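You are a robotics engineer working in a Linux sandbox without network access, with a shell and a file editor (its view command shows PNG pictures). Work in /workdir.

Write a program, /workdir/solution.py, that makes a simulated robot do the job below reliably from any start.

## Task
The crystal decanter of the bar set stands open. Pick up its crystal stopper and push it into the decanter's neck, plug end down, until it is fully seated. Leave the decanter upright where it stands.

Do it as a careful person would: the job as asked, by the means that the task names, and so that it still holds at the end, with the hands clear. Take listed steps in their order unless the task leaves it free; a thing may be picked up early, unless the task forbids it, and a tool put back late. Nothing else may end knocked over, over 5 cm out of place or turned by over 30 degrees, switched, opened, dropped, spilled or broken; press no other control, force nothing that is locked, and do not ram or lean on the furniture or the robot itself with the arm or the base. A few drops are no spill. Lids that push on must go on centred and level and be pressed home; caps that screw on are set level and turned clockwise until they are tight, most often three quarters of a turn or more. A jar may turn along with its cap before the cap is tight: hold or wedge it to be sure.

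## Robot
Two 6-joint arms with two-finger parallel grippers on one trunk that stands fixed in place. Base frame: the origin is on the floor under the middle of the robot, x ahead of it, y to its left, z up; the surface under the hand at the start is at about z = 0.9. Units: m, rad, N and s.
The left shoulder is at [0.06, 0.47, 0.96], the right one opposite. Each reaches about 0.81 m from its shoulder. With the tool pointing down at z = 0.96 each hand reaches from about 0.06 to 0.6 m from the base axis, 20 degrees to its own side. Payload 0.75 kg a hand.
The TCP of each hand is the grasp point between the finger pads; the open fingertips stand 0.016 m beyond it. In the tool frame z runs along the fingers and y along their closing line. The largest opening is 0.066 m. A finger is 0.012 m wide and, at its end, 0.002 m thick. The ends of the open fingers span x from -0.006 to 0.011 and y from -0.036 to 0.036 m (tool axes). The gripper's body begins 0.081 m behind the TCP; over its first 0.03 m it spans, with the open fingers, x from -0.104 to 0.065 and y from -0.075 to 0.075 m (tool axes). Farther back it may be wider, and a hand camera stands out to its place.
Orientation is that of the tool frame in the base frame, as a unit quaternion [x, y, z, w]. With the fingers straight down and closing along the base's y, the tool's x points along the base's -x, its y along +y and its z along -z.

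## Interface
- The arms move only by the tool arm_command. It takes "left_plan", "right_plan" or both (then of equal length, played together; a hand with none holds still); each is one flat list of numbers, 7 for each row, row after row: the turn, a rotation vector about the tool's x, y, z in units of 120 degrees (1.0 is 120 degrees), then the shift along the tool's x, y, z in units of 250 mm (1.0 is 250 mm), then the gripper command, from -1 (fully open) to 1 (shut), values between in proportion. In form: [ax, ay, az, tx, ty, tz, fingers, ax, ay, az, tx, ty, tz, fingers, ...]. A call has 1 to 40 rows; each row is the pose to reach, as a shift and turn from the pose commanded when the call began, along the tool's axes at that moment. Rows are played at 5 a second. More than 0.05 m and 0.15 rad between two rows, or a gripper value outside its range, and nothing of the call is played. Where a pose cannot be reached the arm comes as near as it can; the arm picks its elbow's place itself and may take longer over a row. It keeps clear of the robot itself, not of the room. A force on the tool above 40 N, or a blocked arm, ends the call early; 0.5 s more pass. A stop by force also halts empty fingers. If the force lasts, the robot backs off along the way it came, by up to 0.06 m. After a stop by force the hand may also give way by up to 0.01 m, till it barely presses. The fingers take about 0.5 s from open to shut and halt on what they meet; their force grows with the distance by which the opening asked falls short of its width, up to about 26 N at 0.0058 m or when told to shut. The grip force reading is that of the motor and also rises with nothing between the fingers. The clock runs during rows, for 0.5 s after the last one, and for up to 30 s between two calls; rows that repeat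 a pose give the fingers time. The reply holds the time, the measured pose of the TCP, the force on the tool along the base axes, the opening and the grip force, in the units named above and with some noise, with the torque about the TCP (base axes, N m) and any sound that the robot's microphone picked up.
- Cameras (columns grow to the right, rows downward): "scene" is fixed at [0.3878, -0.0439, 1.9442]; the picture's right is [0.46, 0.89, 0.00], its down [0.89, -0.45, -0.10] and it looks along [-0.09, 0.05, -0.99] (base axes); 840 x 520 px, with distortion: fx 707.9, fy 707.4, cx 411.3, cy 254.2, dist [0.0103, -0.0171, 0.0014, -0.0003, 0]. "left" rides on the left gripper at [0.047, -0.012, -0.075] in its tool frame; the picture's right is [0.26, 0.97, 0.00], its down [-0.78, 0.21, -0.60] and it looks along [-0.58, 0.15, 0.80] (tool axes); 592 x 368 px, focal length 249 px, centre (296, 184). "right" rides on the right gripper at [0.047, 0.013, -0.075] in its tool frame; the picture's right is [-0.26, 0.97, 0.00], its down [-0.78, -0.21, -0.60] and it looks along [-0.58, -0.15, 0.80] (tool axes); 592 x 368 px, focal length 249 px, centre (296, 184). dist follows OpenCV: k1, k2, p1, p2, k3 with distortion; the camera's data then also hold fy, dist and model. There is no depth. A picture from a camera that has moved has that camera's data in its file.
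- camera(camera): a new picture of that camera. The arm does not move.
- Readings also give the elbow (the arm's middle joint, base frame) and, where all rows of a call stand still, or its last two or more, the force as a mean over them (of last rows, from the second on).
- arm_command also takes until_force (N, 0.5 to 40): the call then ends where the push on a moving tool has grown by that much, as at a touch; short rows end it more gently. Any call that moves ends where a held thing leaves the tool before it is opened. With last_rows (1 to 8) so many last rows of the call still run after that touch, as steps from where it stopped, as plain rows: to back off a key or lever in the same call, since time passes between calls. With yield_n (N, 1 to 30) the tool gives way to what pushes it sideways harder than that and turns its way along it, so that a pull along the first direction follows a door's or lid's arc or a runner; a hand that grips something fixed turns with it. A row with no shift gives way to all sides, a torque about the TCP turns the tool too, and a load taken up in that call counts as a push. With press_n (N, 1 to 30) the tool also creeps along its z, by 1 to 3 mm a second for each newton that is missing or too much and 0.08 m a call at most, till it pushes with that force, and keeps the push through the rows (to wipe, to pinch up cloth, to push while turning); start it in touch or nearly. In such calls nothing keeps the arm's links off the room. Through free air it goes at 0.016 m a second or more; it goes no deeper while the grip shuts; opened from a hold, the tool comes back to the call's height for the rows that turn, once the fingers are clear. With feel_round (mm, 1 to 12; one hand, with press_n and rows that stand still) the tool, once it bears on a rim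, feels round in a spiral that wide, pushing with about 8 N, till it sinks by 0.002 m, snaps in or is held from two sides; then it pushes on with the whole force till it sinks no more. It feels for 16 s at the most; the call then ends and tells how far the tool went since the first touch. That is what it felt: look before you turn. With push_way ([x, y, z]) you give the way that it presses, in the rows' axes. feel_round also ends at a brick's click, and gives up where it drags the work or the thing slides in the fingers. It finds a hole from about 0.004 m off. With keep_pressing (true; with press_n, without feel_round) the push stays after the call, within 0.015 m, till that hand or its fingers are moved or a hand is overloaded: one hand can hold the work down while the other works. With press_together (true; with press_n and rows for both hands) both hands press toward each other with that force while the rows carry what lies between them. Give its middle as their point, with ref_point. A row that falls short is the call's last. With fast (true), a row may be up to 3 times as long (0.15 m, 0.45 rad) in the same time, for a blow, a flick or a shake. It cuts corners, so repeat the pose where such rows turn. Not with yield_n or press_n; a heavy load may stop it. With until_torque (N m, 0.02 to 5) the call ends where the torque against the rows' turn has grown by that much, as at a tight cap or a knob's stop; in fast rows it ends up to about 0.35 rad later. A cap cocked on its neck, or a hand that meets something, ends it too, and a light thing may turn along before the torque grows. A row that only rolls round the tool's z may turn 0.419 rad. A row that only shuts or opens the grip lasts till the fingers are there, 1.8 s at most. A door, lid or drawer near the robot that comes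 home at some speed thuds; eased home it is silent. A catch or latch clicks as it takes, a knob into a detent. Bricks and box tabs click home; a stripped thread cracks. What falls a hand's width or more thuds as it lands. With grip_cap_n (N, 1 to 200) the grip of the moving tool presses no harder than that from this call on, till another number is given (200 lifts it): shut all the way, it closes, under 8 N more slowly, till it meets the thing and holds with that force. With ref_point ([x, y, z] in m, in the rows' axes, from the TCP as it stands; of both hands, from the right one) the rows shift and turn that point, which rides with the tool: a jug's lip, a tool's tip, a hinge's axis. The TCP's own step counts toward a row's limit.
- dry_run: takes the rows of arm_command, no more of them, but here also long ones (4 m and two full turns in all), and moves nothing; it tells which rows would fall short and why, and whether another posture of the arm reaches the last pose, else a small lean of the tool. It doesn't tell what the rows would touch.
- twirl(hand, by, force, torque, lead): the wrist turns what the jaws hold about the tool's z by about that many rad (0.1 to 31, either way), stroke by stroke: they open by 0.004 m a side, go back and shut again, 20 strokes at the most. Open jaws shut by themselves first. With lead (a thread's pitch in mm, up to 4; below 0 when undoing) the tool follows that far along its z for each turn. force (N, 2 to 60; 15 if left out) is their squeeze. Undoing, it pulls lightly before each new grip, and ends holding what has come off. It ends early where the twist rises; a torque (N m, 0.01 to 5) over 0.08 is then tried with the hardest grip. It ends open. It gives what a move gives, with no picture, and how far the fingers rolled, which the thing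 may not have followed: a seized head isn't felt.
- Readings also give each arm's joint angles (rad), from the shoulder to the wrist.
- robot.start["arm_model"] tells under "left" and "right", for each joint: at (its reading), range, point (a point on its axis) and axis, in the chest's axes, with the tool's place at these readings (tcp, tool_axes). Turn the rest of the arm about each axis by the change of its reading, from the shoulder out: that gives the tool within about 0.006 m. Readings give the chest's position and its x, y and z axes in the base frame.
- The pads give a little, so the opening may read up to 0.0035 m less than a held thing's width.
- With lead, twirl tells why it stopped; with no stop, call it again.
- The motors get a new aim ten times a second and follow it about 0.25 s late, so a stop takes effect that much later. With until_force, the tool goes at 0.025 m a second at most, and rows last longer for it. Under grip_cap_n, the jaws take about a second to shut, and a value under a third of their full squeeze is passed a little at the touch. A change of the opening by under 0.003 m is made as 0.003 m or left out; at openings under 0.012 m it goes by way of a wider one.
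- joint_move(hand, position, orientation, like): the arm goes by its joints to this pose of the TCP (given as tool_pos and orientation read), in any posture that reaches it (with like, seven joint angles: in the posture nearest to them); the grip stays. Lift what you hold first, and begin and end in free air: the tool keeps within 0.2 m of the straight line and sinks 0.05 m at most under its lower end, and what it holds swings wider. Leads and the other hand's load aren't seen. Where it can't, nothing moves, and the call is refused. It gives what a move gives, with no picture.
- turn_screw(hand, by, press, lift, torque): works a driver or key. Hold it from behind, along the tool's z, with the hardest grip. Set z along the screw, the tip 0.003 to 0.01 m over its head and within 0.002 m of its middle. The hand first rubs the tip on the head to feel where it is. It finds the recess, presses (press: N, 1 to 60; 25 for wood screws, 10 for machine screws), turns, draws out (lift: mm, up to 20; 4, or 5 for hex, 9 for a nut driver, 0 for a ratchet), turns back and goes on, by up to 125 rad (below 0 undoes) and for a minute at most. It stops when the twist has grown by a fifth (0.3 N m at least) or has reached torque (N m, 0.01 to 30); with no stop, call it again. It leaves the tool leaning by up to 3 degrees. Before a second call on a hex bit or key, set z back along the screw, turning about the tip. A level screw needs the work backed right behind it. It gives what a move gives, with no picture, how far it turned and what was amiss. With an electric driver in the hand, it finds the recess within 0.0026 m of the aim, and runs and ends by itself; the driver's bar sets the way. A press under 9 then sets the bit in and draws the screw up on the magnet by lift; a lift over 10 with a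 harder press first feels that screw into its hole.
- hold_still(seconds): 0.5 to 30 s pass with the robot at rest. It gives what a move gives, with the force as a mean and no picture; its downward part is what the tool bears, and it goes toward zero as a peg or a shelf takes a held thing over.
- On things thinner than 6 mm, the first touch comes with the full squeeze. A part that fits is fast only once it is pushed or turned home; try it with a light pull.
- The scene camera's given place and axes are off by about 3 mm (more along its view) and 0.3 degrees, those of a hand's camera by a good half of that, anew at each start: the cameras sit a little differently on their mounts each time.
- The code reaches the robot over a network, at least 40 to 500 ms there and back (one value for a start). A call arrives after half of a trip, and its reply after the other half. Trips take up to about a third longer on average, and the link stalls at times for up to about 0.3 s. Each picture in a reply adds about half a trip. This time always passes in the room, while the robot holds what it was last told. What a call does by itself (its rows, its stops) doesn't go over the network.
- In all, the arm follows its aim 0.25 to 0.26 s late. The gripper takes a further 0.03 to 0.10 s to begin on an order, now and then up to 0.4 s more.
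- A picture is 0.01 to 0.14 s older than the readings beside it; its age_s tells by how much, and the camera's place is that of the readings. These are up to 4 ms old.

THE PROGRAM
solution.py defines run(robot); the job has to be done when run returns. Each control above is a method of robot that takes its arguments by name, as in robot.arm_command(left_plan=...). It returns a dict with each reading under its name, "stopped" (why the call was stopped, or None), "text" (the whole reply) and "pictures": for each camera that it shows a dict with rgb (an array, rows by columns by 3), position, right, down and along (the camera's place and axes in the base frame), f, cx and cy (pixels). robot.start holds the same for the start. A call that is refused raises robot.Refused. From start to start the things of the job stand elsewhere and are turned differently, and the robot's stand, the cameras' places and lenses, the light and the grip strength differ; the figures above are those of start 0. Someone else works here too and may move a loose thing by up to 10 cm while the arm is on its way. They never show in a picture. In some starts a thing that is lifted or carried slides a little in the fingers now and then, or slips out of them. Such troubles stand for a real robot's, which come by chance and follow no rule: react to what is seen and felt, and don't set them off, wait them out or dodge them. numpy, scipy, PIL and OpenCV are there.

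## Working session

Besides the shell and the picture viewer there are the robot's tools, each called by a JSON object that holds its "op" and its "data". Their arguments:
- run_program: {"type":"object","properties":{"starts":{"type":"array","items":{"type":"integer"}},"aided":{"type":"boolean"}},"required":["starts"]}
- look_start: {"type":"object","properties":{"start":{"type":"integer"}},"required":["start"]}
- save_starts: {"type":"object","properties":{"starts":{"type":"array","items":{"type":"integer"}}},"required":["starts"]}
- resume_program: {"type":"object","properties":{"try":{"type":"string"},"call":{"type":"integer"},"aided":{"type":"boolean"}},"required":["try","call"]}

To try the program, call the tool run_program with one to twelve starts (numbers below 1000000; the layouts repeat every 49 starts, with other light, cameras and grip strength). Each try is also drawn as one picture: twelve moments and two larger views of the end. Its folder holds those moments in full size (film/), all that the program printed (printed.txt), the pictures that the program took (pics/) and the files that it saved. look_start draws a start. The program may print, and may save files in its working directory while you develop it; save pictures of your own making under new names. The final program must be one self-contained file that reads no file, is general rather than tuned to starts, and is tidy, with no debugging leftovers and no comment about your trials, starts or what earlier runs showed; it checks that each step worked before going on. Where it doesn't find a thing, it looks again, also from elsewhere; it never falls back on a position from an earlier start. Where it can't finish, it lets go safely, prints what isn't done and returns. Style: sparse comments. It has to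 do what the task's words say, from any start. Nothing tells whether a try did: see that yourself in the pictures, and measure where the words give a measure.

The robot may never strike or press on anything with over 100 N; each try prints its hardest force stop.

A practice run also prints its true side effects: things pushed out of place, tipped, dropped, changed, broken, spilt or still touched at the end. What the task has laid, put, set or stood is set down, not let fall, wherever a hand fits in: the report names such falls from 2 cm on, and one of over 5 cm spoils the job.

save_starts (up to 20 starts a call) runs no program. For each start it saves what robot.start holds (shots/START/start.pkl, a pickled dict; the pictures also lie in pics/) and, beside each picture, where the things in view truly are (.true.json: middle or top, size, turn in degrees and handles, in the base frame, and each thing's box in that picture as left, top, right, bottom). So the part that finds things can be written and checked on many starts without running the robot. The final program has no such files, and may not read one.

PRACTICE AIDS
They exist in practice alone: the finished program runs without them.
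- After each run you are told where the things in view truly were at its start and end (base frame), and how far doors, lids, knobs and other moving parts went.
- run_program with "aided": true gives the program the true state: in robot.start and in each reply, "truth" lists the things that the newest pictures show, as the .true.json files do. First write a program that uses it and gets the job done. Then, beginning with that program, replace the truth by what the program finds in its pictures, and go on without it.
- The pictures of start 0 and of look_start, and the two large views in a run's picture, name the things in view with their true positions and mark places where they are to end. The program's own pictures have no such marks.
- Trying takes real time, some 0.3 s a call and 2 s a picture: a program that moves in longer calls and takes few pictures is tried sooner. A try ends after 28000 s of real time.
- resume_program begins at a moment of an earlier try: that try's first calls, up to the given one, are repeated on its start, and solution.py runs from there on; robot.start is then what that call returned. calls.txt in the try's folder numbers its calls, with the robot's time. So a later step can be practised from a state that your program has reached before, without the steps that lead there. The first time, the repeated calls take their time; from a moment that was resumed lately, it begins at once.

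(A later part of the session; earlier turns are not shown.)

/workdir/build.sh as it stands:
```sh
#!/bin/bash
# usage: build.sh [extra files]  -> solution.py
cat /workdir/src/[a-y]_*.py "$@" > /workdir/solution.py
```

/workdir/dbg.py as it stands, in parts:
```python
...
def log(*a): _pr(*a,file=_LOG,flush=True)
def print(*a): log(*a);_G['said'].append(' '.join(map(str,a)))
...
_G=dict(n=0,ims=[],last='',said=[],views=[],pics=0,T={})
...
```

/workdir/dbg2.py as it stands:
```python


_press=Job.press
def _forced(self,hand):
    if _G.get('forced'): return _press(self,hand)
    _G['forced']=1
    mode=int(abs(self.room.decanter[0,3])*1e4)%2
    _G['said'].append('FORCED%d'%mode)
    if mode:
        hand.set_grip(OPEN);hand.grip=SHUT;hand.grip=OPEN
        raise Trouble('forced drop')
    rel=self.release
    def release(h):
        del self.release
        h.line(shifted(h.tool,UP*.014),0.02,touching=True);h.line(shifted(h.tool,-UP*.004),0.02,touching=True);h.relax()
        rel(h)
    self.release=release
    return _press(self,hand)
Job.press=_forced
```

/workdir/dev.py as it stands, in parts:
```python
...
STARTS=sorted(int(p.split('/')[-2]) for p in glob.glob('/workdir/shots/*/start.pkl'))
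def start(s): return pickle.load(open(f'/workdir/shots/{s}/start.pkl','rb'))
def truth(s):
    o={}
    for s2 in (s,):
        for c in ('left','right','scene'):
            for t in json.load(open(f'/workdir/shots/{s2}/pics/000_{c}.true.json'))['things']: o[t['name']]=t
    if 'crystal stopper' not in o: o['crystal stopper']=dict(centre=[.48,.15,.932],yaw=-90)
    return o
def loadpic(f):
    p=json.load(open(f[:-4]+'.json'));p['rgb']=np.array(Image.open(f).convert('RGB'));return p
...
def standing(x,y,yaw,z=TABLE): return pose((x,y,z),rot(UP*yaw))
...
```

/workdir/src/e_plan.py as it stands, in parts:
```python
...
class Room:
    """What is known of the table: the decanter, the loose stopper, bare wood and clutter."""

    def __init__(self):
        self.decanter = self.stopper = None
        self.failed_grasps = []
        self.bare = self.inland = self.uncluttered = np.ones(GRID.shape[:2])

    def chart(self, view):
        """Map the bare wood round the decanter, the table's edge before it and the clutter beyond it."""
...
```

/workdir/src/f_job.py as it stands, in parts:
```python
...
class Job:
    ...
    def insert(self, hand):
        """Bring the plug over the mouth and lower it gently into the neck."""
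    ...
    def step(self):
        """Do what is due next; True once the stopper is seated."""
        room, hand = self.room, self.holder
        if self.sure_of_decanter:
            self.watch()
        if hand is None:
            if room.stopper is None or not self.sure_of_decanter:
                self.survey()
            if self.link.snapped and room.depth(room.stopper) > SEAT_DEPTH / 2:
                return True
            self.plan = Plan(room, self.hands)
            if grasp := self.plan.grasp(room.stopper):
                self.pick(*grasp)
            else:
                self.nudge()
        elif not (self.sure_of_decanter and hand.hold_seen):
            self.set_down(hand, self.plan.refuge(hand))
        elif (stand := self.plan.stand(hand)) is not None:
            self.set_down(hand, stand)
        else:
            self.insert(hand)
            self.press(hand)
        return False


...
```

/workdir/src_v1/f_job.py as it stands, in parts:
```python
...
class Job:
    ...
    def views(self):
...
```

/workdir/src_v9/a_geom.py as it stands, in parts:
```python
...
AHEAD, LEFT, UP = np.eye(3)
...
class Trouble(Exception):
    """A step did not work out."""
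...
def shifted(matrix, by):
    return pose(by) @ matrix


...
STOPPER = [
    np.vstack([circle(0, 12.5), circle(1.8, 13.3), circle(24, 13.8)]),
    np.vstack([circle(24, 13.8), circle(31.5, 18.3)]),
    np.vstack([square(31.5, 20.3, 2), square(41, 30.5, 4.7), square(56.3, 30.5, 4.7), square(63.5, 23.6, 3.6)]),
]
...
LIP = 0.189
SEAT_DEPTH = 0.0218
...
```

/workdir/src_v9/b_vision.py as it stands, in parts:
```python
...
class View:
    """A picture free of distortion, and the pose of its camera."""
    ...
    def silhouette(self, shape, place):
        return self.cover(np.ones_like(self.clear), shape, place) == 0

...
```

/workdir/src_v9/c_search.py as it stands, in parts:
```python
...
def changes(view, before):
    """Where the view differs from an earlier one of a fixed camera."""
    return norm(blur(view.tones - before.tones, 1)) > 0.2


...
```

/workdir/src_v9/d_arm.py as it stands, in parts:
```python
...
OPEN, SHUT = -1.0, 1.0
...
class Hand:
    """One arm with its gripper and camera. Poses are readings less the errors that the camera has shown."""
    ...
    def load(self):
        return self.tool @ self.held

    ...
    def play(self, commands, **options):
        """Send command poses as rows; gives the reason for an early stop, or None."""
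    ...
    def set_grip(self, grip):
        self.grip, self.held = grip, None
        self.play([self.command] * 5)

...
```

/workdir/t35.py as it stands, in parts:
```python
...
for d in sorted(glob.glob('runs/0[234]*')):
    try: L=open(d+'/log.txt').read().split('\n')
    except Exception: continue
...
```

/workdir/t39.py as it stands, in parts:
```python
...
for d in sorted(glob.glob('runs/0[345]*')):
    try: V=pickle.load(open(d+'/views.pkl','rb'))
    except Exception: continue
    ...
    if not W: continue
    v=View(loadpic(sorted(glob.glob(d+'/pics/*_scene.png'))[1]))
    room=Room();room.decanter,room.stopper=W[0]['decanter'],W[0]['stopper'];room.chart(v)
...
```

View /workdir/pics/a.jpg

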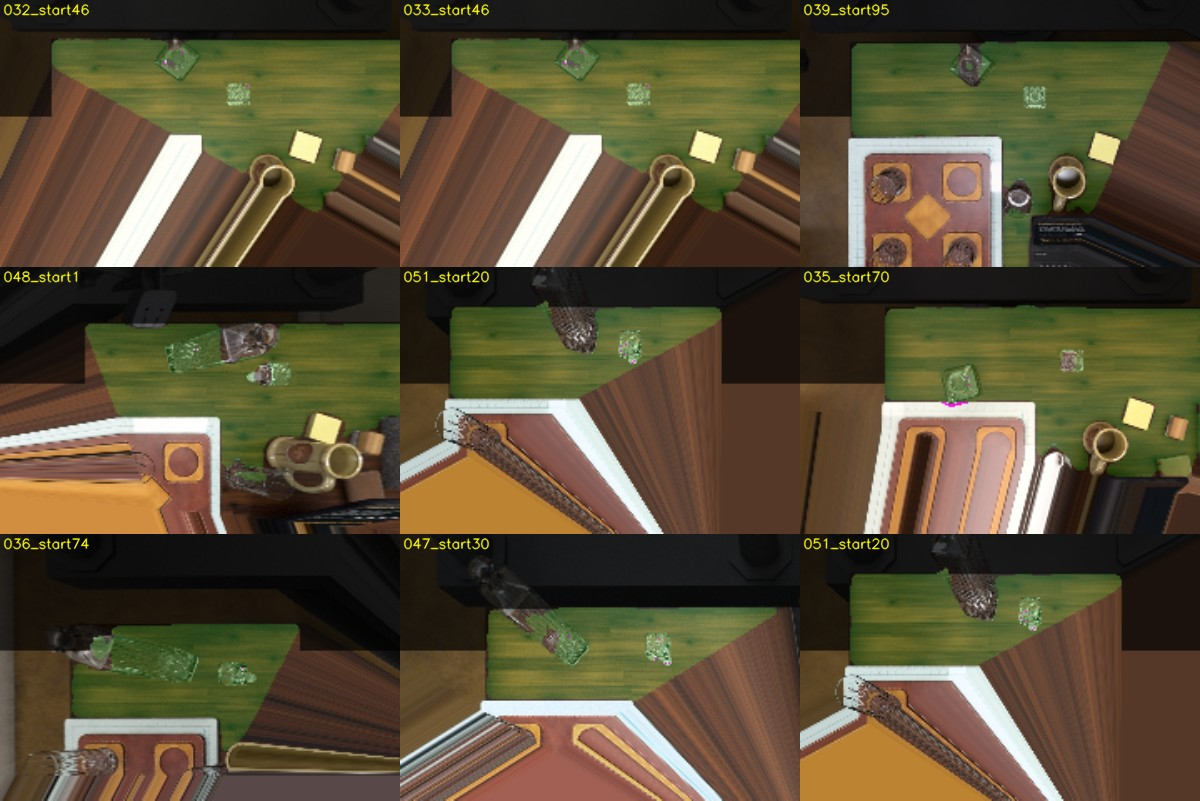

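```bash
cd /workdir && cat > t38.py <<'EOF'
from dev import *
o=[]
for d in sorted(glob.glob('runs/03[5-9]*')+glob.glob('runs/0[45]*')):
    try: V=pickle.load(open(d+'/views.pkl','rb'))
    except Exception: continue
    txt=open(d+'/log.txt').read()
    D=[v['decanter'] for v in V if v['decanter'] is not None]
    if not D or 'is seated' not in txt: continue
    F=sorted(glob.glob(d+'/pics/*_scene.png'))
    v0,v1=View(loadpic(F[1])),View(loadpic(F[-1]));seat=v1.silhouette(STOPPER,shifted(D[-1],UP*(LIP-SEAT_DEPTH)))
    o.append((round(float(changes(v1,v0)[seat].sum()/max(1,seat.sum())),2),int(seat.sum()),d[5:]))
print(len(o),sorted(o)[:8],sorted(o,key=lambda x:x[1])[:5])
EOF
python t38.py; python - <<'EOF'
import sys;sys.path.insert(0,'/workdir')
from dev import *
o=[]
for s in STARTS:
    v=View(start(s)['pictures']['scene']);t=truth(s)['crystal decanter'];D=standing(*t['centre'][:2],0)
    o.append((int(v.silhouette(STOPPER,shifted(D,UP*(LIP-SEAT_DEPTH))).sum()),s))
print(sorted(o)[:6])
EOF
```

```text
110 [(0.57, 2039, '040_start2345'), (0.59, 2017, '037_start81'), (0.59, 2057, '035_start71'), (0.59, 3102, '050_start21'), (0.6, 2081, '039_start95'), (0.61, 1950, '047_start88'), (0.61, 1951, '039_start88'), (0.61, 3750, '051_start8')] [(0.69, 1659, '039_start99'), (0.61, 1950, '047_start88'), (0.61, 1951, '039_start88'), (0.62, 2005, '039_start94'), (0.59, 2017, '037_start81')]
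[(1285, 4), (1793, 7), (2004, 35), (2066, 31), (2074, 45), (2111, 47)]
```

```bash
cd /workdir && ./build.sh dbg.py dbg2.py
```

```text
(no output)
```

{"op": "run_program", "data": {"starts": [20,46,4], "aided": true}}

```text
start 20: the program ran to its end; ended at 139 s after 81 calls; force stops 0; side effects: none; picture: runs/052_start20/film.png
truly, at the start (base frame, m): crystal decanter middle [0.312, -0.052, 0.994], turned -100.0 degrees; crystal stopper middle [0.38, 0.1, 0.932], turned -90.0 degrees; cut glass tumbler middle [0.628, -0.324, 0.958], turned -69.0 degrees; leather coaster middle [0.631, -0.325, 0.911], turned -90.0 degrees; sticky notes middle [0.535, 0.305, 0.905], turned -108.0 degrees; stoneware mug middle [0.632, 0.193, 0.955], turned -90.0 degrees
truly, at the end (base frame, m): crystal decanter middle [0.312, -0.052, 0.994], turned -100.0 degrees; crystal stopper middle [0.312, -0.052, 1.099], turned -119.0 degrees
truly, parts that move: tablet lid turns from 0 (shut) to 126 (open) degrees: 126.5 at the start, 126.5 to 126.5 on the way, 126.5 at the end
sur; picL; insL; v; FORCED1; Trouble: forced drop.; sur; on_; picR; insR; v; preR; on_; The stopper is seated. | ([0.312, -0.052, 1.099], 0)

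start 46: the program ran to its end; ended at 145 s after 85 calls; force stops 0; side effects: none; picture: runs/052_start46/film.png
truly, at the start (base frame, m): crystal decanter middle [0.286, -0.071, 0.994], turned 53.0 degrees; crystal stopper middle [0.38, 0.1, 0.932], turned -90.0 degrees; sticky notes middle [0.535, 0.305, 0.905], turned -108.0 degrees; stoneware mug middle [0.632, 0.193, 0.955], turned -90.0 degrees
truly, at the end (base frame, m): crystal decanter middle [0.286, -0.071, 0.994], turned 53.0 degrees; crystal stopper middle [0.286, -0.071, 1.099], turned -20.0 degrees; felt buffing block middle [0.575, 0.415, 0.916], turned -15.0 degrees; sticky notes middle [0.535, 0.305, 0.905], turned -108.0 degrees
truly, parts that move: tablet lid turns from 0 (shut) to 126 (open) degrees: 126.5 at the start, 126.5 to 126.5 on the way, 126.5 at the end
sur; picL; insL; v; FORCED1; Trouble: forced drop.; sur; on_; picR; insR; v; preR; on_; The stopper is seated. | ([0.286, -0.071, 1.099], 0)

start 4: the program ran to its end; ended at 160 s after 88 calls; force stops 0; side effects: none; picture: runs/052_start4/film.png
truly, at the start (base frame, m): crystal decanter middle [0.324, -0.061, 0.994], turned -90.0 degrees; sticky notes middle [0.535, 0.355, 0.905], turned -108.0 degrees; felt buffing block middle [0.575, 0.465, 0.916], turned -15.0 degrees; crystal stopper middle [0.38, 0.15, 0.932], turned -90.0 degrees; granite tooling slab middle [0.605, 0.675, 0.92], turned -90.0 degrees; cut glass tumbler middle [0.628, -0.274, 0.958], turned -69.0 degrees; stoneware mug middle [0.632, 0.243, 0.955], turned -90.0 degrees
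truly, at the end (base frame, m): crystal decanter middle [0.324, -0.061, 0.994], turned -90.0 degrees; crystal stopper middle [0.324, -0.061, 1.099], turned -45.0 degrees; sticky notes middle [0.535, 0.355, 0.905], turned -108.0 degrees
truly, parts that move: tablet lid turns from 0 (shut) to 126 (open) degrees: 126.5 at the start, 126.5 to 126.5 on the way, 126.5 at the end
sur; picL; insL; v; FORCED0; preL; pop; on_; picR; insR; v; preR; on_; The stopper is seated. | ([0.324, -0.061, 1.099], 0)
```

```bash
cd /workdir && cp -r src src_v10 && ./build.sh dbg.py
```

```text
(no output)
```

{"op": "run_program", "data": {"starts": [314,340,299,298,309,330,297,317,333,300,326,319], "aided": true}}

```text
start 314: the program ran to its end; ended at 89 s after 46 calls; force stops 0; side effects: none; picture: runs/053_start314/film.png
truly, at the start (base frame, m): crystal decanter middle [0.312, -0.052, 0.994], turned -100.0 degrees; crystal stopper middle [0.38, 0.1, 0.932], turned -90.0 degrees; cut glass tumbler middle [0.628, -0.324, 0.958], turned -69.0 degrees; leather coaster middle [0.631, -0.325, 0.911], turned -90.0 degrees; sticky notes middle [0.535, 0.305, 0.905], turned -108.0 degrees; stoneware mug middle [0.632, 0.193, 0.955], turned -90.0 degrees
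truly, at the end (base frame, m): crystal decanter middle [0.312, -0.052, 0.994], turned -100.0 degrees; felt buffing block middle [0.575, 0.415, 0.916], turned -15.0 degrees; crystal stopper middle [0.312, -0.052, 1.099], turned -64.0 degrees; sticky notes middle [0.535, 0.305, 0.905], turned -108.0 degrees
truly, parts that move: tablet lid turns from 0 (shut) to 126 (open) degrees: 126.5 at the start, 126.5 to 126.5 on the way, 126.5 at the end
sur; picL; insL; v; preL; on_; The stopper is seated. | ([0.312, -0.052, 1.099], 0)

start 340: the program ran to its end; ended at 77 s after 42 calls; force stops 0; side effects: none; picture: runs/053_start340/film.png
truly, at the start (base frame, m): crystal decanter middle [0.286, -0.071, 0.994], turned 53.0 degrees; felt buffing block middle [0.575, 0.415, 0.916], turned -15.0 degrees; granite tooling slab middle [0.605, 0.625, 0.92], turned -90.0 degrees; cut glass tumbler middle [0.628, -0.324, 0.958], turned -69.0 degrees; leather coaster middle [0.631, -0.325, 0.911], turned -90.0 degrees; crystal stopper middle [0.38, 0.1, 0.932], turned -90.0 degrees
truly, at the end (base frame, m): crystal decanter middle [0.286, -0.071, 0.994], turned 53.0 degrees; crystal stopper middle [0.286, -0.071, 1.099], turned -70.0 degrees
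truly, parts that move: tablet lid turns from 0 (shut) to 126 (open) degrees: 126.5 at the start, 126.5 to 126.5 on the way, 126.5 at the end
sur; picL; insL; v; preL; on_; The stopper is seated. | ([0.286, -0.071, 1.099], 0)

start 299: the program ran to its end; ended at 103 s after 44 calls; force stops 0; side effects: none; picture: runs/053_start299/film.png
truly, at the start (base frame, m): crystal decanter middle [0.302, -0.056, 0.994], turned 144.0 degrees; crystal stopper middle [0.38, 0.2, 0.932], turned -90.0 degrees; stoneware mug middle [0.632, 0.293, 0.955], turned -90.0 degrees; sticky notes middle [0.535, 0.405, 0.905], turned -108.0 degrees
truly, at the end (base frame, m): crystal decanter middle [0.302, -0.056, 0.994], turned 144.0 degrees; sticky notes middle [0.535, 0.405, 0.905], turned -108.0 degrees; crystal stopper middle [0.302, -0.056, 1.099], turned -154.0 degrees; felt buffing block middle [0.575, 0.515, 0.916], turned -15.0 degrees
truly, parts that move: tablet lid turns from 0 (shut) to 126 (open) degrees: 126.5 at the start, 126.5 to 126.5 on the way, 126.5 at the end
sur; picL; insL; v; preL; on_; The stopper is seated. | ([0.302, -0.056, 1.099], 0)

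start 298: the program ran to its end; ended at 97 s after 44 calls; force stops 0; side effects: none; picture: runs/053_start298/film.png
truly, at the start (base frame, m): crystal decanter middle [0.324, -0.061, 0.994], turned -90.0 degrees; crystal stopper middle [0.38, 0.15, 0.932], turned -90.0 degrees
truly, at the end (base frame, m): crystal decanter middle [0.324, -0.061, 0.994], turned -90.0 degrees; sticky notes middle [0.535, 0.355, 0.905], turned -108.0 degrees; felt buffing block middle [0.575, 0.465, 0.916], turned -15.0 degrees; crystal stopper middle [0.324, -0.061, 1.099], turned -66.0 degrees
truly, parts that move: tablet lid turns from 0 (shut) to 126 (open) degrees: 126.5 at the start, 126.5 to 126.5 on the way, 126.5 at the end
sur; picL; insL; v; preL; on_; The stopper is seated. | ([0.324, -0.061, 1.099], 0)

start 309: the program ran to its end; ended at 84 s after 42 calls; force stops 0; side effects: none; picture: runs/053_start309/film.png
truly, at the start (base frame, m): crystal decanter middle [0.344, -0.033, 0.994], turned 69.0 degrees; felt buffing block middle [0.625, 0.415, 0.916], turned -15.0 degrees; sticky notes middle [0.585, 0.305, 0.905], turned -108.0 degrees; crystal stopper middle [0.43, 0.1, 0.932], turned -90.0 degrees
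truly, at the end (base frame, m): crystal decanter middle [0.344, -0.033, 0.994], turned 69.0 degrees; crystal stopper middle [0.344, -0.033, 1.099], turned -55.0 degrees
truly, parts that move: tablet lid turns from 0 (shut) to 126 (open) degrees: 126.5 at the start, 126.5 to 126.5 on the way, 126.5 at the end
sur; picL; insL; v; preL; on_; The stopper is seated. | ([0.344, -0.033, 1.099], 0)

start 330: the program ran to its end; ended at 157 s after 76 calls; force stops 0; side effects: none; picture: runs/053_start330/film.png
truly, at the start (base frame, m): crystal decanter middle [0.317, -0.128, 0.994], turned -179.0 degrees; sticky notes middle [0.535, 0.355, 0.905], turned -108.0 degrees; felt buffing block middle [0.575, 0.465, 0.916], turned -15.0 degrees; crystal stopper middle [0.38, 0.15, 0.932], turned -90.0 degrees
truly, at the end (base frame, m): crystal decanter middle [0.317, -0.128, 0.994], turned -179.0 degrees; crystal stopper middle [0.317, -0.128, 1.099], turned -15.0 degrees; sticky notes middle [0.535, 0.355, 0.905], turned -108.0 degrees; felt buffing block middle [0.575, 0.465, 0.916], turned -15.0 degrees
truly, parts that move: tablet lid turns from 0 (shut) to 126 (open) degrees: 126.5 at the start, 126.5 to 126.5 on the way, 126.5 at the end
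sur; picL; setL; picR; insR; v; preR; on_; The stopper is seated. | ([0.317, -0.128, 1.099], 0)

start 297: the program ran to its end; ended at 85 s after 46 calls; force stops 0; side effects: none; picture: runs/053_start297/film.png
truly, at the start (base frame, m): crystal decanter middle [0.503, 0.041, 0.994], turned 45.0 degrees; crystal stopper middle [0.48, 0.2, 0.932], turned -90.0 degrees
truly, at the end (base frame, m): crystal decanter middle [0.503, 0.041, 0.994], turned 45.0 degrees
truly, parts that move: tablet lid turns from 0 (shut) to 126 (open) degrees: 126.5 at the start, 126.5 to 126.5 on the way, 126.5 at the end
sur; picL; insL; v; preL; on_; The stopper is seated. | ([0.503, 0.041, 1.099], 0)

start 317: the program ran to its end; ended at 145 s after 73 calls; force stops 0; side effects: none; picture: runs/053_start317/film.png
truly, at the start (base frame, m): crystal decanter middle [0.472, -0.02, 0.994], turned 15.0 degrees; sticky notes middle [0.585, 0.355, 0.905], turned -108.0 degrees; felt buffing block middle [0.625, 0.465, 0.916], turned -15.0 degrees; crystal stopper middle [0.43, 0.15, 0.932], turned -90.0 degrees
truly, at the end (base frame, m): crystal decanter middle [0.472, -0.02, 0.994], turned 15.0 degrees; sticky notes middle [0.585, 0.355, 0.905], turned -108.0 degrees
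truly, parts that move: tablet lid turns from 0 (shut) to 126 (open) degrees: 126.5 at the start, 126.5 to 126.5 on the way, 126.5 at the end
sur; picL; setL; picR; insR; v; preR; on_; The stopper is seated. | ([0.472, -0.02, 1.099], 0)

start 333: the program ran to its end; ended at 76 s after 42 calls; force stops 0; side effects: none; picture: runs/053_start333/film.png
truly, at the start (base frame, m): crystal decanter middle [0.346, 0.053, 0.994], turned 119.0 degrees; crystal stopper middle [0.43, 0.2, 0.932], turned -90.0 degrees
truly, at the end (base frame, m): crystal decanter middle [0.346, 0.053, 0.994], turned 119.0 degrees; crystal stopper middle [0.346, 0.053, 1.099], turned -55.0 degrees; sticky notes middle [0.585, 0.405, 0.905], turned -108.0 degrees
truly, parts that move: tablet lid turns from 0 (shut) to 126 (open) degrees: 126.5 at the start, 126.5 to 126.5 on the way, 126.5 at the end
sur; picL; insL; v; preL; on_; The stopper is seated. | ([0.346, 0.053, 1.099], 0)

start 300: the program ran to its end; ended at 84 s after 42 calls; force stops 0; side effects: none; picture: runs/053_start300/film.png
truly, at the start (base frame, m): crystal decanter middle [0.331, -0.024, 0.994], turned -173.0 degrees; crystal stopper middle [0.38, 0.15, 0.932], turned -90.0 degrees; stoneware mug middle [0.632, 0.243, 0.955], turned -90.0 degrees; sticky notes middle [0.535, 0.355, 0.905], turned -108.0 degrees
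truly, at the end (base frame, m): crystal decanter middle [0.331, -0.024, 0.994], turned -173.0 degrees; sticky notes middle [0.535, 0.355, 0.905], turned -108.0 degrees; felt buffing block middle [0.575, 0.465, 0.916], turned -15.0 degrees
truly, parts that move: tablet lid turns from 0 (shut) to 126 (open) degrees: 126.5 at the start, 126.5 to 126.5 on the way, 126.5 at the end
sur; picL; insL; v; preL; on_; The stopper is seated. | ([0.331, -0.024, 1.099], 0)

start 326: the program ran to its end; ended at 90 s after 45 calls; force stops 0; side effects: none; picture: runs/053_start326/film.png
truly, at the start (base frame, m): crystal decanter middle [0.456, -0.205, 0.994], turned 5.0 degrees; crystal stopper middle [0.43, 0.1, 0.932], turned -90.0 degrees; felt buffing block middle [0.625, 0.415, 0.916], turned -15.0 degrees; sticky notes middle [0.585, 0.305, 0.905], turned -108.0 degrees
truly, at the end (base frame, m): crystal decanter middle [0.456, -0.205, 0.994], turned 4.0 degrees; crystal stopper middle [0.456, -0.205, 1.099], turned -104.0 degrees
truly, parts that move: tablet lid turns from 0 (shut) to 126 (open) degrees: 126.5 at the start, 126.5 to 126.5 on the way, 126.5 at the end
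sur; picR; insR; v; preR; on_; The stopper is seated. | ([0.456, -0.205, 1.099], 0)

start 319: the program ran to its end; ended at 200 s after 97 calls; force stops 0; side effects: none; picture: runs/053_start319/film.png
truly, at the start (base frame, m): crystal decanter middle [0.492, -0.063, 0.994], turned 159.0 degrees; crystal stopper middle [0.53, 0.15, 0.932], turned -90.0 degrees
truly, at the end (base frame, m): crystal decanter middle [0.492, -0.063, 0.994], turned 159.0 degrees
truly, parts that move: tablet lid turns from 0 (shut) to 126 (open) degrees: 126.5 at the start, 126.5 to 126.5 on the way, 126.5 at the end
sur; picL; setL; Trouble: the stopper slipped out of the fingers.; sur; picL; setL; picR; insR; v; preR; on_; The stopper is seated. | ([0.492, -0.063, 1.099], 0)
```

```bash
cd /workdir && cat > dbg7.py <<'EOF'


_fol=Hand.follow
def _ff(self,path,touching=False):
    who=[];f=sys._getframe(1)
    while f: who.append(f.f_code.co_name);f=f.f_back
    if self.held is None or _G.get('forced') or 'insert' not in who or 'move' not in who or 'park' in who: return _fol(self,path,touching)
    rng=np.random.default_rng(int(abs(self.q.sum())*1e6))
    if 'travel' in who and rng.random()<0.4: return _fol(self,path,touching)
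    _G['forced']=1;k=int(len(path)*rng.uniform(.3,1))+1
    _fol(self,path[:k]);_G['said'].append('DROP%s'%(np.round(self.load[:3,3],2).tolist(),));log('DROP')
    self.set_grip(OPEN);self.grip=SHUT;self.play([self.command]*5)
    raise Trouble('forced slip')
Hand.follow=_ff
EOF
./build.sh dbg.py dbg7.py
```

```text
(no output)
```

{"op": "run_program", "data": {"starts": [0,2,5,7,11,15,16,18,19,22,24,26], "aided": true}}

```text
start 0: the program ran to its end; ended at 345 s after 177 calls; force stops 0; side effects: none; picture: runs/054_start0/film.png
truly, at the start (base frame, m): crystal decanter middle [0.434, -0.122, 0.994], turned 69.0 degrees; felt buffing block middle [0.575, 0.415, 0.916], turned -15.0 degrees; crystal stopper middle [0.38, 0.1, 0.932], turned -90.0 degrees; sticky notes middle [0.535, 0.305, 0.905], turned -108.0 degrees; cut glass tumbler middle [0.628, -0.324, 0.958], turned -69.0 degrees; granite tooling slab middle [0.605, 0.625, 0.92], turned -90.0 degrees; leather coaster middle [0.63, -0.117, 0.911], turned -90.0 degrees
truly, at the end (base frame, m): crystal decanter middle [0.433, -0.123, 0.994], turned 71.0 degrees; crystal stopper middle [0.433, -0.123, 1.099], turned 101.0 degrees; felt buffing block middle [0.575, 0.415, 0.916], turned -15.0 degrees; sticky notes middle [0.535, 0.305, 0.905], turned -108.0 degrees
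truly, parts that move: tablet lid turns from 0 (shut) to 126 (open) degrees: 126.5 at the start, 126.5 to 126.5 on the way, 126.5 at the end
sur; picL; setL; picR; insR; DROP[0.37, 0.03, 1.03]; thud; Trouble: forced slip.; sur; picR; Trouble: the stopper is not where it was.; sur; picR; setR; Trouble: the stopper slipped out of the fingers.; sur; picR; setR; sur; picR; insR; v; preR; on_; The stopper is seated. | ([0.433, -0.123, 1.099], 0)

start 2: the program ran to its end; ended at 233 s after 124 calls; force stops 0; side effects: none; picture: runs/054_start2/film.png
truly, at the start (base frame, m): crystal decanter middle [0.48, -0.137, 0.994], turned -29.0 degrees; crystal stopper middle [0.48, 0.2, 0.932], turned -90.0 degrees; sticky notes middle [0.635, 0.405, 0.905], turned -108.0 degrees
truly, at the end (base frame, m): crystal decanter middle [0.48, -0.137, 0.994], turned -29.0 degrees; crystal stopper middle [0.48, -0.137, 1.099], turned 20.0 degrees
truly, parts that move: tablet lid turns from 0 (shut) to 126 (open) degrees: 126.5 at the start, 126.5 to 126.5 on the way, 126.5 at the end
sur; picL; setL; picR; Trouble: the stopper slipped out of the fingers.; sur; picR; insR; DROP[0.48, -0.15, 1.12]; Trouble: forced slip.; sur; on_; picR; insR; v; preR; on_; The stopper is seated. | ([0.48, -0.137, 1.099], 0)

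start 5: the program ran to its end; ended at 231 s after 108 calls; force stops 0; side effects: none; picture: runs/054_start5/film.png
truly, at the start (base frame, m): crystal decanter middle [0.302, -0.056, 0.994], turned 144.0 degrees; sticky notes middle [0.535, 0.405, 0.905], turned -108.0 degrees; crystal stopper middle [0.38, 0.2, 0.932], turned -90.0 degrees; felt buffing block middle [0.575, 0.515, 0.916], turned -15.0 degrees; stoneware mug middle [0.632, 0.293, 0.955], turned -90.0 degrees
truly, at the end (base frame, m): crystal decanter middle [0.302, -0.056, 0.994], turned 143.0 degrees; sticky notes middle [0.535, 0.405, 0.905], turned -108.0 degrees; felt buffing block middle [0.575, 0.515, 0.916], turned -15.0 degrees; crystal stopper middle [0.302, -0.056, 1.099], turned 26.0 degrees
truly, parts that move: tablet lid turns from 0 (shut) to 126 (open) degrees: 126.5 at the start, 126.5 to 126.5 on the way, 126.5 at the end
sur; picL; insL; DROP[0.34, 0.01, 1.12]; thud; Trouble: forced slip.; sur; on_; picL; setL; sur; picL; insL; v; preL; on_; The stopper is seated. | ([0.302, -0.056, 1.099], 0)

start 7: the program ran to its end; ended at 2626 s after 920 calls; force stops 0; side effects: none; picture: runs/054_start7/film.png
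truly, at the start (base frame, m): crystal decanter middle [0.409, -0.085, 0.994], turned -173.0 degrees; crystal stopper middle [0.38, 0.2, 0.932], turned -90.0 degrees
truly, at the end (base frame, m): crystal decanter middle [0.409, -0.085, 0.994], turned -173.0 degrees; sticky notes middle [0.535, 0.405, 0.905], turned -108.0 degrees; crystal stopper middle [0.409, -0.085, 1.099], turned 36.0 degrees
truly, parts that move: tablet lid turns from 0 (shut) to 126 (open) degrees: 126.5 at the start, 126.5 to 126.5 on the way, 126.5 at the end; space key slides from 0 (shut) to 2 (open) mm: -0 at the start, -0 to -0 on the way, -0 at the end
sur; picL; Trouble: the stopper slipped out of the fingers.; sur; picL; setL; Trouble: the stopper slipped out of the fingers.; sur; picR; insR; DROP[0.36, 0.02, 1.08]; thud; Trouble: forced slip.; sur; nud; sur; picL; setL; sur; picL; setL; picR; insR; Trouble: the stopper slipped out of the fingers.; sur; picR; insR; v; preR; on_; sur; on_; nud; Trouble: no hand can get at the stopper.; sur; on_; Trouble: the stopper can't be found.; sur; on_; picL; Trouble: the stopper is not where it was.; sur; picR; Trouble: the stopper is not where it was.; sur; nud; Trouble: no hand can get at the stopper.; sur; Trouble: the stopper can't be found.; sur; on_; Trouble: the stopper can't be found.; sur; on_; nud; Trouble: no hand can get at the stopper.; sur; picR; Trouble: the stopper is not where it was.; sur; nud; Trouble: the left arm is at the end of its reach.; Not done: the stopper is not seated in the decanter. | ([0.409, -0.085, 1.099], 0)

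start 11: the program ran to its end; ended at 324 s after 164 calls; force stops 0; side effects: none; picture: runs/054_start11/film.png
truly, at the start (base frame, m): crystal decanter middle [0.446, -0.086, 0.994], turned 24.0 degrees; crystal stopper middle [0.48, 0.2, 0.932], turned -90.0 degrees; sticky notes middle [0.635, 0.405, 0.905], turned -108.0 degrees; felt buffing block middle [0.675, 0.515, 0.916], turned -15.0 degrees
truly, at the end (base frame, m): crystal decanter middle [0.446, -0.086, 0.994], turned 23.0 degrees; crystal stopper middle [0.446, -0.086, 1.099], turned 155.0 degrees
truly, parts that move: tablet lid turns from 0 (shut) to 126 (open) degrees: 126.5 at the start, 126.5 to 126.5 on the way, 126.5 at the end
sur; picL; setL; picR; insR; DROP[0.45, -0.09, 1.12]; thud; Trouble: forced slip.; sur; on_; picL; setL; sur; picL; setL; picR; insR; v; preR; on_; The stopper is seated. | ([0.446, -0.086, 1.099], 0)

start 15: the program ran to its end; ended at 345 s after 161 calls; force stops 0; side effects: none; picture: runs/054_start15/film.png
truly, at the start (base frame, m): crystal decanter middle [0.344, -0.033, 0.994], turned 69.0 degrees; crystal stopper middle [0.43, 0.1, 0.932], turned -90.0 degrees
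truly, at the end (base frame, m): crystal decanter middle [0.344, -0.033, 0.994], turned 69.0 degrees; crystal stopper middle [0.344, -0.033, 1.099], turned -126.0 degrees; felt buffing block middle [0.625, 0.415, 0.916], turned -15.0 degrees
truly, parts that move: tablet lid turns from 0 (shut) to 126 (open) degrees: 126.5 at the start, 126.5 to 126.5 on the way, 126.5 at the end
sur; picL; insL; DROP[0.39, 0.07, 1.12]; thud; Trouble: forced slip.; sur; nud; sur; nud; sur; picR; setR; picR; setR; Trouble: the stopper slid in the fingers.; sur; picR; insR; v; preR; on_; The stopper is seated. | ([0.344, -0.033, 1.099], 0)

start 16: the program ran to its end; ended at 3101 s after 1218 calls; force stops 0; side effects: decanter/cap is still touched; picture: runs/054_start16/film.png
truly, at the start (base frame, m): crystal decanter middle [0.458, -0.137, 0.994], turned 8.0 degrees; sticky notes middle [0.585, 0.355, 0.905], turned -108.0 degrees; crystal stopper middle [0.43, 0.15, 0.932], turned -90.0 degrees; felt buffing block middle [0.625, 0.465, 0.916], turned -15.0 degrees
truly, at the end (base frame, m): crystal decanter middle [0.458, -0.137, 0.994], turned 8.0 degrees; sticky notes middle [0.585, 0.355, 0.905], turned -108.0 degrees; felt buffing block middle [0.625, 0.465, 0.916], turned -15.0 degrees
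truly, parts that move: tablet lid turns from 0 (shut) to 126 (open) degrees: 126.5 at the start, 126.5 to 126.5 on the way, 126.5 at the end; space key slides from 0 (shut) to 2 (open) mm: -0 at the start, -0 to -0 on the way, -0 at the end
sur; picL; setL; picR; insR; Trouble: the stopper slipped out of the fingers.; sur; picL; setL; sur; picL; setL; picR; setR; Trouble: the right arm is at the end of its reach.; insR; thud; Trouble: the stopper slipped out of the fingers.; sur; nud; Trouble: no hand can get at the stopper.; sur; nud; Trouble: no hand can get at the stopper.; sur; nud; Trouble: no hand can get at the stopper.; sur; nud; Trouble: no hand can get at the stopper.; sur; nud; Trouble: no hand can get at the stopper.; sur; nud; Trouble: no hand can get at the stopper.; sur; nud; Trouble: no hand can get at the stopper.; sur; nud; Trouble: no hand can get at the stopper.; sur; nud; Trouble: no hand can get at the stopper.; sur; nud; Trouble: no hand can get at the stopper.; sur; Trouble: the stopper can't be found.; Not done: the stopper is not seated in the decanter. | ([0.124, -0.044, 0.857], 66)

start 18: the program ran to its end; ended at 191 s after 100 calls; force stops 0; side effects: none; picture: runs/054_start18/film.png
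truly, at the start (base frame, m): crystal decanter middle [0.39, -0.028, 0.994], turned -159.0 degrees; crystal stopper middle [0.43, 0.2, 0.932], turned -90.0 degrees
truly, at the end (base frame, m): crystal decanter middle [0.39, -0.028, 0.994], turned -159.0 degrees; sticky notes middle [0.585, 0.405, 0.905], turned -108.0 degrees; felt buffing block middle [0.625, 0.515, 0.916], turned -15.0 degrees
truly, parts that move: tablet lid turns from 0 (shut) to 126 (open) degrees: 126.5 at the start, 126.5 to 126.5 on the way, 126.5 at the end; escape key slides from 0 (shut) to 2 (open) mm: -0 at the start, -0 to -0 on the way, -0 at the end
sur; picL; insL; DROP[0.39, -0.03, 1.12]; thud; Trouble: forced slip.; sur; on_; picL; setL; picL; insL; v; preL; on_; The stopper is seated. | ([0.39, -0.028, 1.099], 0)

start 19: the program ran to its end; ended at 3799 s after 1218 calls; force stops 0; side effects: decanter/cap broken; picture: runs/054_start19/film.png
truly, at the start (base frame, m): crystal decanter middle [0.377, -0.092, 0.994], turned -83.0 degrees; crystal stopper middle [0.43, 0.2, 0.932], turned -90.0 degrees; sticky notes middle [0.585, 0.405, 0.905], turned -108.0 degrees; felt buffing block middle [0.625, 0.515, 0.916], turned -15.0 degrees
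truly, at the end (base frame, m): crystal decanter middle [0.377, -0.092, 0.994], turned -83.0 degrees; sticky notes middle [0.585, 0.405, 0.905], turned -108.0 degrees
truly, parts that move: tablet lid turns from 0 (shut) to 126 (open) degrees: 126.5 at the start, 126.5 to 126.5 on the way, 126.5 at the end; bright key slides from 0 (shut) to 2 (open) mm: -0 at the start, -0 to -0 on the way, -0 at the end; dim key slides from 0 (shut) to 2 (open) mm: -0 at the start, -0 to -0 on the way, -0 at the end; find key slides from 0 (shut) to 2 (open) mm: -0 at the start, -0 to -0 on the way, -0 at the end; escape key slides from 0 (shut) to 2 (open) mm: -0 at the start, -0 to -0 on the way, -0 at the end; copy key slides from 0 (shut) to 2 (open) mm: -0 at the start, -0 to -0 on the way, -0 at the end; paste key slides from 0 (shut) to 2 (open) mm: -0 at the start, -0 to -0 on the way, -0 at the end; three key slides from 0 (shut) to 2 (open) mm: -0 at the start, -0 to -0 on the way, -0 at the end
sur; picL; setL; picR; insR; DROP[0.41, -0.14, 1.11]; Trouble: forced slip.; sur; on_; Trouble: the stopper can't be found.; sur; on_; nud; Trouble: no hand can get at the stopper.; sur; on_; nud; sur; on_; picR; Trouble: the stopper is not where it was.; sur; Trouble: the stopper can't be found.; sur; on_; Trouble: the stopper can't be found.; sur; on_; Trouble: the stopper can't be found.; sur; on_; picR; Trouble: the stopper is not where it was.; sur; Trouble: the stopper can't be found.; sur; on_; Trouble: the stopper can't be found.; sur; on_; Trouble: the stopper can't be found.; sur; on_; picR; Trouble: the stopper is not where it was.; sur; Trouble: the stopper can't be found.; sur; on_; Trouble: the stopper can't be found.; Not done: the stopper is not seated in the decanter.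 | ([0.386, -0.212, 1.158], 36)

start 22: the program ran to its end; ended at 340 s after 162 calls; force stops 0; side effects: none; picture: runs/054_start22/film.png
truly, at the start (base frame, m): crystal decanter middle [0.372, -0.121, 0.994], turned -169.0 degrees; crystal stopper middle [0.43, 0.15, 0.932], turned -90.0 degrees; sticky notes middle [0.585, 0.355, 0.905], turned -108.0 degrees; felt buffing block middle [0.625, 0.465, 0.916], turned -15.0 degrees
truly, at the end (base frame, m): crystal decanter middle [0.372, -0.121, 0.994], turned -169.0 degrees; crystal stopper middle [0.372, -0.121, 1.099], turned 75.0 degrees; sticky notes middle [0.585, 0.355, 0.905], turned -108.0 degrees
truly, parts that move: tablet lid turns from 0 (shut) to 126 (open) degrees: 126.5 at the start, 126.5 to 126.5 on the way, 126.5 at the end
sur; picL; setL; picR; insR; DROP[0.37, -0.25, 1.12]; thud; Trouble: forced slip.; sur; picR; setR; sur; picL; setL; picR; insR; v; preR; on_; The stopper is seated. | ([0.372, -0.121, 1.099], 0)

start 24: the program ran to its end; ended at 2177 s after 843 calls; force stops 0; side effects: decanter/cap on the floor; picture: runs/054_start24/film.png
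truly, at the start (base frame, m): crystal decanter middle [0.446, -0.082, 0.994], turned -115.0 degrees; crystal stopper middle [0.48, 0.2, 0.932], turned -90.0 degrees; sticky notes middle [0.635, 0.405, 0.905], turned -108.0 degrees; felt buffing block middle [0.675, 0.515, 0.916], turned -15.0 degrees
truly, at the end (base frame, m): crystal decanter middle [0.446, -0.082, 0.994], turned -115.0 degrees
truly, parts that move: tablet lid turns from 0 (shut) to 126 (open) degrees: 126.5 at the start, 126.5 to 126.5 on the way, 126.5 at the end; quiet key slides from 0 (shut) to 2 (open) mm: -0 at the start, -0 to -0 on the way, -0 at the end; loud key slides from 0 (shut) to 2 (open) mm: -0 at the start, -0 to -0 on the way, -0 at the end; mute key slides from 0 (shut) to 2 (open) mm: -0 at the start, -0 to -0 on the way, -0 at the end; lock key slides from 0 (shut) to 2 (open) mm: -0 at the start, -0 to -0 on the way, -0 at the end; next key slides from 0 (shut) to 2 (open) mm: -0 at the start, -0 to -0 on the way, -0 at the end; play key slides from 0 (shut) to 2 (open) mm: -0 at the start, -0 to -0 on the way, -0 at the end; back key slides from 0 (shut) to 2 (open) mm: -0 at the start, -0 to -0 on the way, -0 at the end
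sur; picL; setL; Trouble: the stopper slipped out of the fingers.; sur; picL; setL; picR; insR; DROP[0.33, -0.07, 1.13]; thud; Trouble: forced slip.; sur; nud; Trouble: no hand can get at the stopper.; sur; nud; Trouble: no hand can get at the stopper.; sur; nud; Trouble: no hand can get at the stopper.; sur; nud; Trouble: no hand can get at the stopper.; sur; nud; Trouble: no hand can get at the stopper.; sur; nud; Trouble: no hand can get at the stopper.; sur; nud; Trouble: no hand can get at the stopper.; sur; nud; Trouble: no hand can get at the stopper.; sur; Trouble: the stopper can't be found.; sur; on_; nud; Trouble: no hand can get at the stopper.; sur; nud; Trouble: no hand can get at the stopper.; sur; nud; Trouble: no hand can get at the stopper.; Not done: the stopper is not seated in the decanter. | ([0.432, 0.119, 0.964], 1)

start 26: the program ran to its end; ended at 434 s after 200 calls; force stops 0; side effects: decanter/cap was dropped, not set down; picture: runs/054_start26/film.png
truly, at the start (base frame, m): crystal decanter middle [0.401, -0.005, 0.994], turned -142.0 degrees; felt buffing block middle [0.625, 0.415, 0.916], turned -15.0 degrees; sticky notes middle [0.585, 0.305, 0.905], turned -108.0 degrees; crystal stopper middle [0.43, 0.1, 0.932], turned -90.0 degrees
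truly, at the end (base frame, m): crystal decanter middle [0.401, -0.005, 0.994], turned -142.0 degrees
truly, parts that move: tablet lid turns from 0 (shut) to 126 (open) degrees: 126.5 at the start, 126.5 to 126.5 on the way, 126.5 at the end
sur; picL; insL; DROP[0.43, 0.11, 1.09]; thud; Trouble: forced slip.; sur; nud; sur; nud; Trouble: the left arm is at the end of its reach.; sur; picL; setL; sur; picL; insL; thud; Trouble: the stopper slipped out of the fingers.; sur; picL; setL; sur; picL; insL; v; preL; on_; The stopper is seated. | ([0.401, -0.005, 1.099], 0)
```

```bash
cd /workdir && grep -v "    call\|settle" runs/054_start7/log.txt | sed -n '/== press/,$p' | head -40 | cut -c1-170; echo; grep -v "settle\|tile" runs/054_start16/log.txt | grep -B14 -A22 "end of its reach" | cut -c1-170
```

```text
== press t 604.7 call 230 right
== on_decanter t 620.5 call 237
    TRUE sto [0.409, -0.085, 1.099] y36.0 t0 dec [0.409, -0.085, 0.994] y-173.0 t0
  on_decanter: none -1.00
== survey t 620.5 call 239
  search 2.0s [('0.34', [409.0, -76.0], 0), ('0.26', [407.0, -62.0], 0), ('0.23', [420.0, -167.0], 0), ('0.22', [418.0, -131.0], 0)]
  look right placed [ 0.6  0.5  0.7  0.1 -0.1 -0. ]
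  identify D [ 408.8  -75.6 1004. ] ['0.30'] [ 410.   -79.9 1004. ] 0
   tile 51 pic 84
== on_decanter t 634.3 call 243
  on_decanter: none -1.00
  search 6.1s [('0.28', [402.0, -80.0], 66), ('0.25', [391.0, -60.0], 180), ('0.24', [421.0, -83.0], 66), ('0.21', [601.0, -210.0], 180)]
  look right placed [ 0.6  0.7 -0.6 -0.1 -0.1  0.2]
  identify S [391.3 -36.4 931. ] ['0.19', '0.19', '0.17', '0.22', '0.16'] [421.2 -49.8 930.5] 90
   tile 52 pic 86
  look left placed [-0.1  0.7 -0.3  0.   0.   0.1]
  search 2.5s [('0.21', [754.0, -229.0], 66), ('0.20', [639.0, -254.0], 66), ('0.20', [640.0, -240.0], 66), ('0.18', [741.0, -373.0], 66)]
  look right NOT PLACED [0. 0. 0. 0. 0. 0.]
  look right NOT PLACED [0. 0. 0. 0. 0. 0.]
  identify S [ 715.7 -206.8  931. ] ['0.00', '0.00', '0.00', '0.00', '0.00'] [ 685.1 -237.9  948.7] 0
   tile 53 pic 89
  look right NOT PLACED [0. 0. 0. 0. 0. 0.]
  look right NOT PLACED [0. 0. 0. 0. 0. 0.]
  identify S [ 600.9 -231.4  931. ] ['0.00', '0.00', '0.00', '0.00', '0.00'] [ 578.1 -253.6  948.7] 0
   tile 54 pic 91
  look right NOT PLACED [0. 0. 0. 0. 0. 0.]
  look right NOT PLACED [0. 0. 0. 0. 0. 0.]
  identify S [ 596.4 -228.5  931. ] ['0.00', '0.00', '0.00', '0.00', '0.00'] [ 584.7 -233.2  948.7] 0
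   tile 55 pic 93
  look right placed [ 0.3  0.9 -0.9  0.1  0.1 -0.2]
  search 4.0s [('0.24', [484.0, -17.0], 66), ('0.23', [484.0, 3.0], 66), ('0.23', [529.0, 82.0], 66), ('0.22', [562.0, 193.0], 66)]
  look right placed [-0.3 -0.2  0.1  0.   0.   0.1]
  identify S [461.8 -55.3 931. ] ['0.22', '0.23', '0.21', '0.23', '0.24'] [475.4 -26.2 937.6] 56
   tile 56 pic 95
== nudge t 703.0 call 266
Trouble: no hand can get at the stopper.
== survey t 713.9 call 270
  search 2.3s [('0.34', [409.0, -76.0], 0), ('0.25', [407.0, -62.0], 0), ('0.23', [420.0, -167.0], 0), ('0.22', [418.0, -131.0], 0)]
  look right placed [-0.3 -0.2  0.2  0.1 -0.1  0. ]
  identify D [ 408.8  -75.6 1004. ] ['0.30'] [ 410.1  -78.9 1004. ] 0

== pick t 232.3 call 116 right (array([ 0. ,  0. , 48.7]), 140)
  look right placed [ 0.7  0.2  0.   0.1 -0.  -0.1]
  fit pick S 0.45 [399.8  89.  900. ] d [-0.2 -1.   0.   0.   0.   0.3]
  look right placed [-0.1  0.2 -0.6  0.   0.   0. ]
  fit pick S 0.44 [399.7  89.1 900. ] d [-0.1  0.2  0.   0.   0.  -0. ]
    call 125 t 253.8 [0.3945, 0.0748, 0.9683] [-10.8, -19.5, -3.0] 0.0661 elbow 1.121 follow<_ff<line 
  look right - [0. 0. 0. 0. 0. 0.]
  fit pick S 0.46 [399.2  88.4 900.9] d [-0.5 -0.7  0.9  0.   0.  -0.2]
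    call 127 t 255.9 [0.4077, 0.0871, 0.9448] [-12.0, -23.1, -2.7] 0.0661 elbow 1.035 follow<_ff<line 
    TRUE sto [0.409, 0.09, 0.937] y-135.0 t9 dec [0.458, -0.137, 0.994] y8.0 t0
  look right - [0. 0. 0. 0. 0. 0.] held 0.36 d [11.8  0.2 18.5] [ -1.  -10.    1.1] at [404.1  95.3 906.4]
== set_down t 260.3 call 130 right (array([399.2,  88.4, 900.9]), 0)
    TRUE sto [0.385, 0.053, 0.985] y-135.0 t1 dec [0.458, -0.137, 0.994] y8.0 t0
  look right placed [ 0.3 -0.3  0.2 -0.   0.   0. ] held 0.44 d [-0.  0. -0.] [-0.4  0.   0.2] at [376.9  54.1 954.3]
Trouble: the right arm is at the end of its reach.
    call 134 t 267.4 [0.3869, 0.0522, 1.0288] [2.5, 2.0, -10.0] 0.0602 elbow 0.789 follow<_ff<line 
    call 135 t 269.1 [0.3824, 0.0462, 1.054] [4.5, 7.4, -6.7] 0.0602 elbow 0.761 follow<_ff<line 
    call 136 t 270.9 [0.3737, 0.0338, 1.0818] [5.4, 9.3, -5.8] 0.0602 elbow 0.761 follow<_ff<line 
    TRUE sto [0.371, 0.031, 1.046] y-135.0 t0 dec [0.458, -0.137, 0.994] y8.0 t0
== insert t 270.9 call 137 right
    call 138 t 274.5 [0.3952, -0.1158, 1.1921] [8.0, 5.7, 9.3] 0.0 elbow 0.984 follow<_ff<move heard: thud, thud | stopped in row 12 (right hand): the held thing left the
Trouble: the stopper slipped out of the fingers.
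    TRUE sto [0.125, -0.044, 0.857] y-128.0 t65 dec [0.458, -0.137, 0.994] y8.0 t0
== survey t 274.5 call 139
    TRUE dec [0.458, -0.137, 0.994] y8.0 t0
  search 2.1s [('0.31', [450.0, -137.0], 0), ('0.31', [450.0, -137.0], 0), ('0.18', [689.0, 94.0], 0), ('0.13', [718.0, 189.0], 0)]
  look right placed [-0.2 -0.5 -0.3 -0.1  0.   0. ]
  identify D [ 449.5 -137.4 1004. ] ['0.33'] [ 449.8 -136.7 1004. ] 0
    TRUE sto [0.125, -0.043, 0.857] y-128.0 t66 dec [0.458, -0.137, 0.994] y8.0 t0
  look left placed [-0.1  0.4  0.2 -0.1 -0.   0. ]
  identify S [410.9 151.9 930. ] ['0.00', '0.00', '0.00', '0.00', '0.00'] [410.3 121.  948.7] 0
  search 4.6s [('0.22', [718.0, 102.0], 180), ('0.20', [711.0, 95.0], 0), ('0.20', [429.0, -161.0], 0), ('0.20', [716.0, 223.0], 0)]
    TRUE dec [0.458, -0.137, 0.994] y8.0 t0
  look left placed [ 0.4 -0.1  0.4 -0.  -0.1 -0. ]
  identify S [718.  101.7 914.8] ['0.17', '0.18', '0.17', '0.18', '0.16'] [701.7 104.6 914.8] 180
    call 150 t 309.6 [0.5911, 0.1687, 1.0421] [19.1, -11.5, 2.0] 0.0661 elbow 1.251 follow<_ff<move 
  look left NOT PLACED [0. 0. 0. 0. 0. 0.]
```

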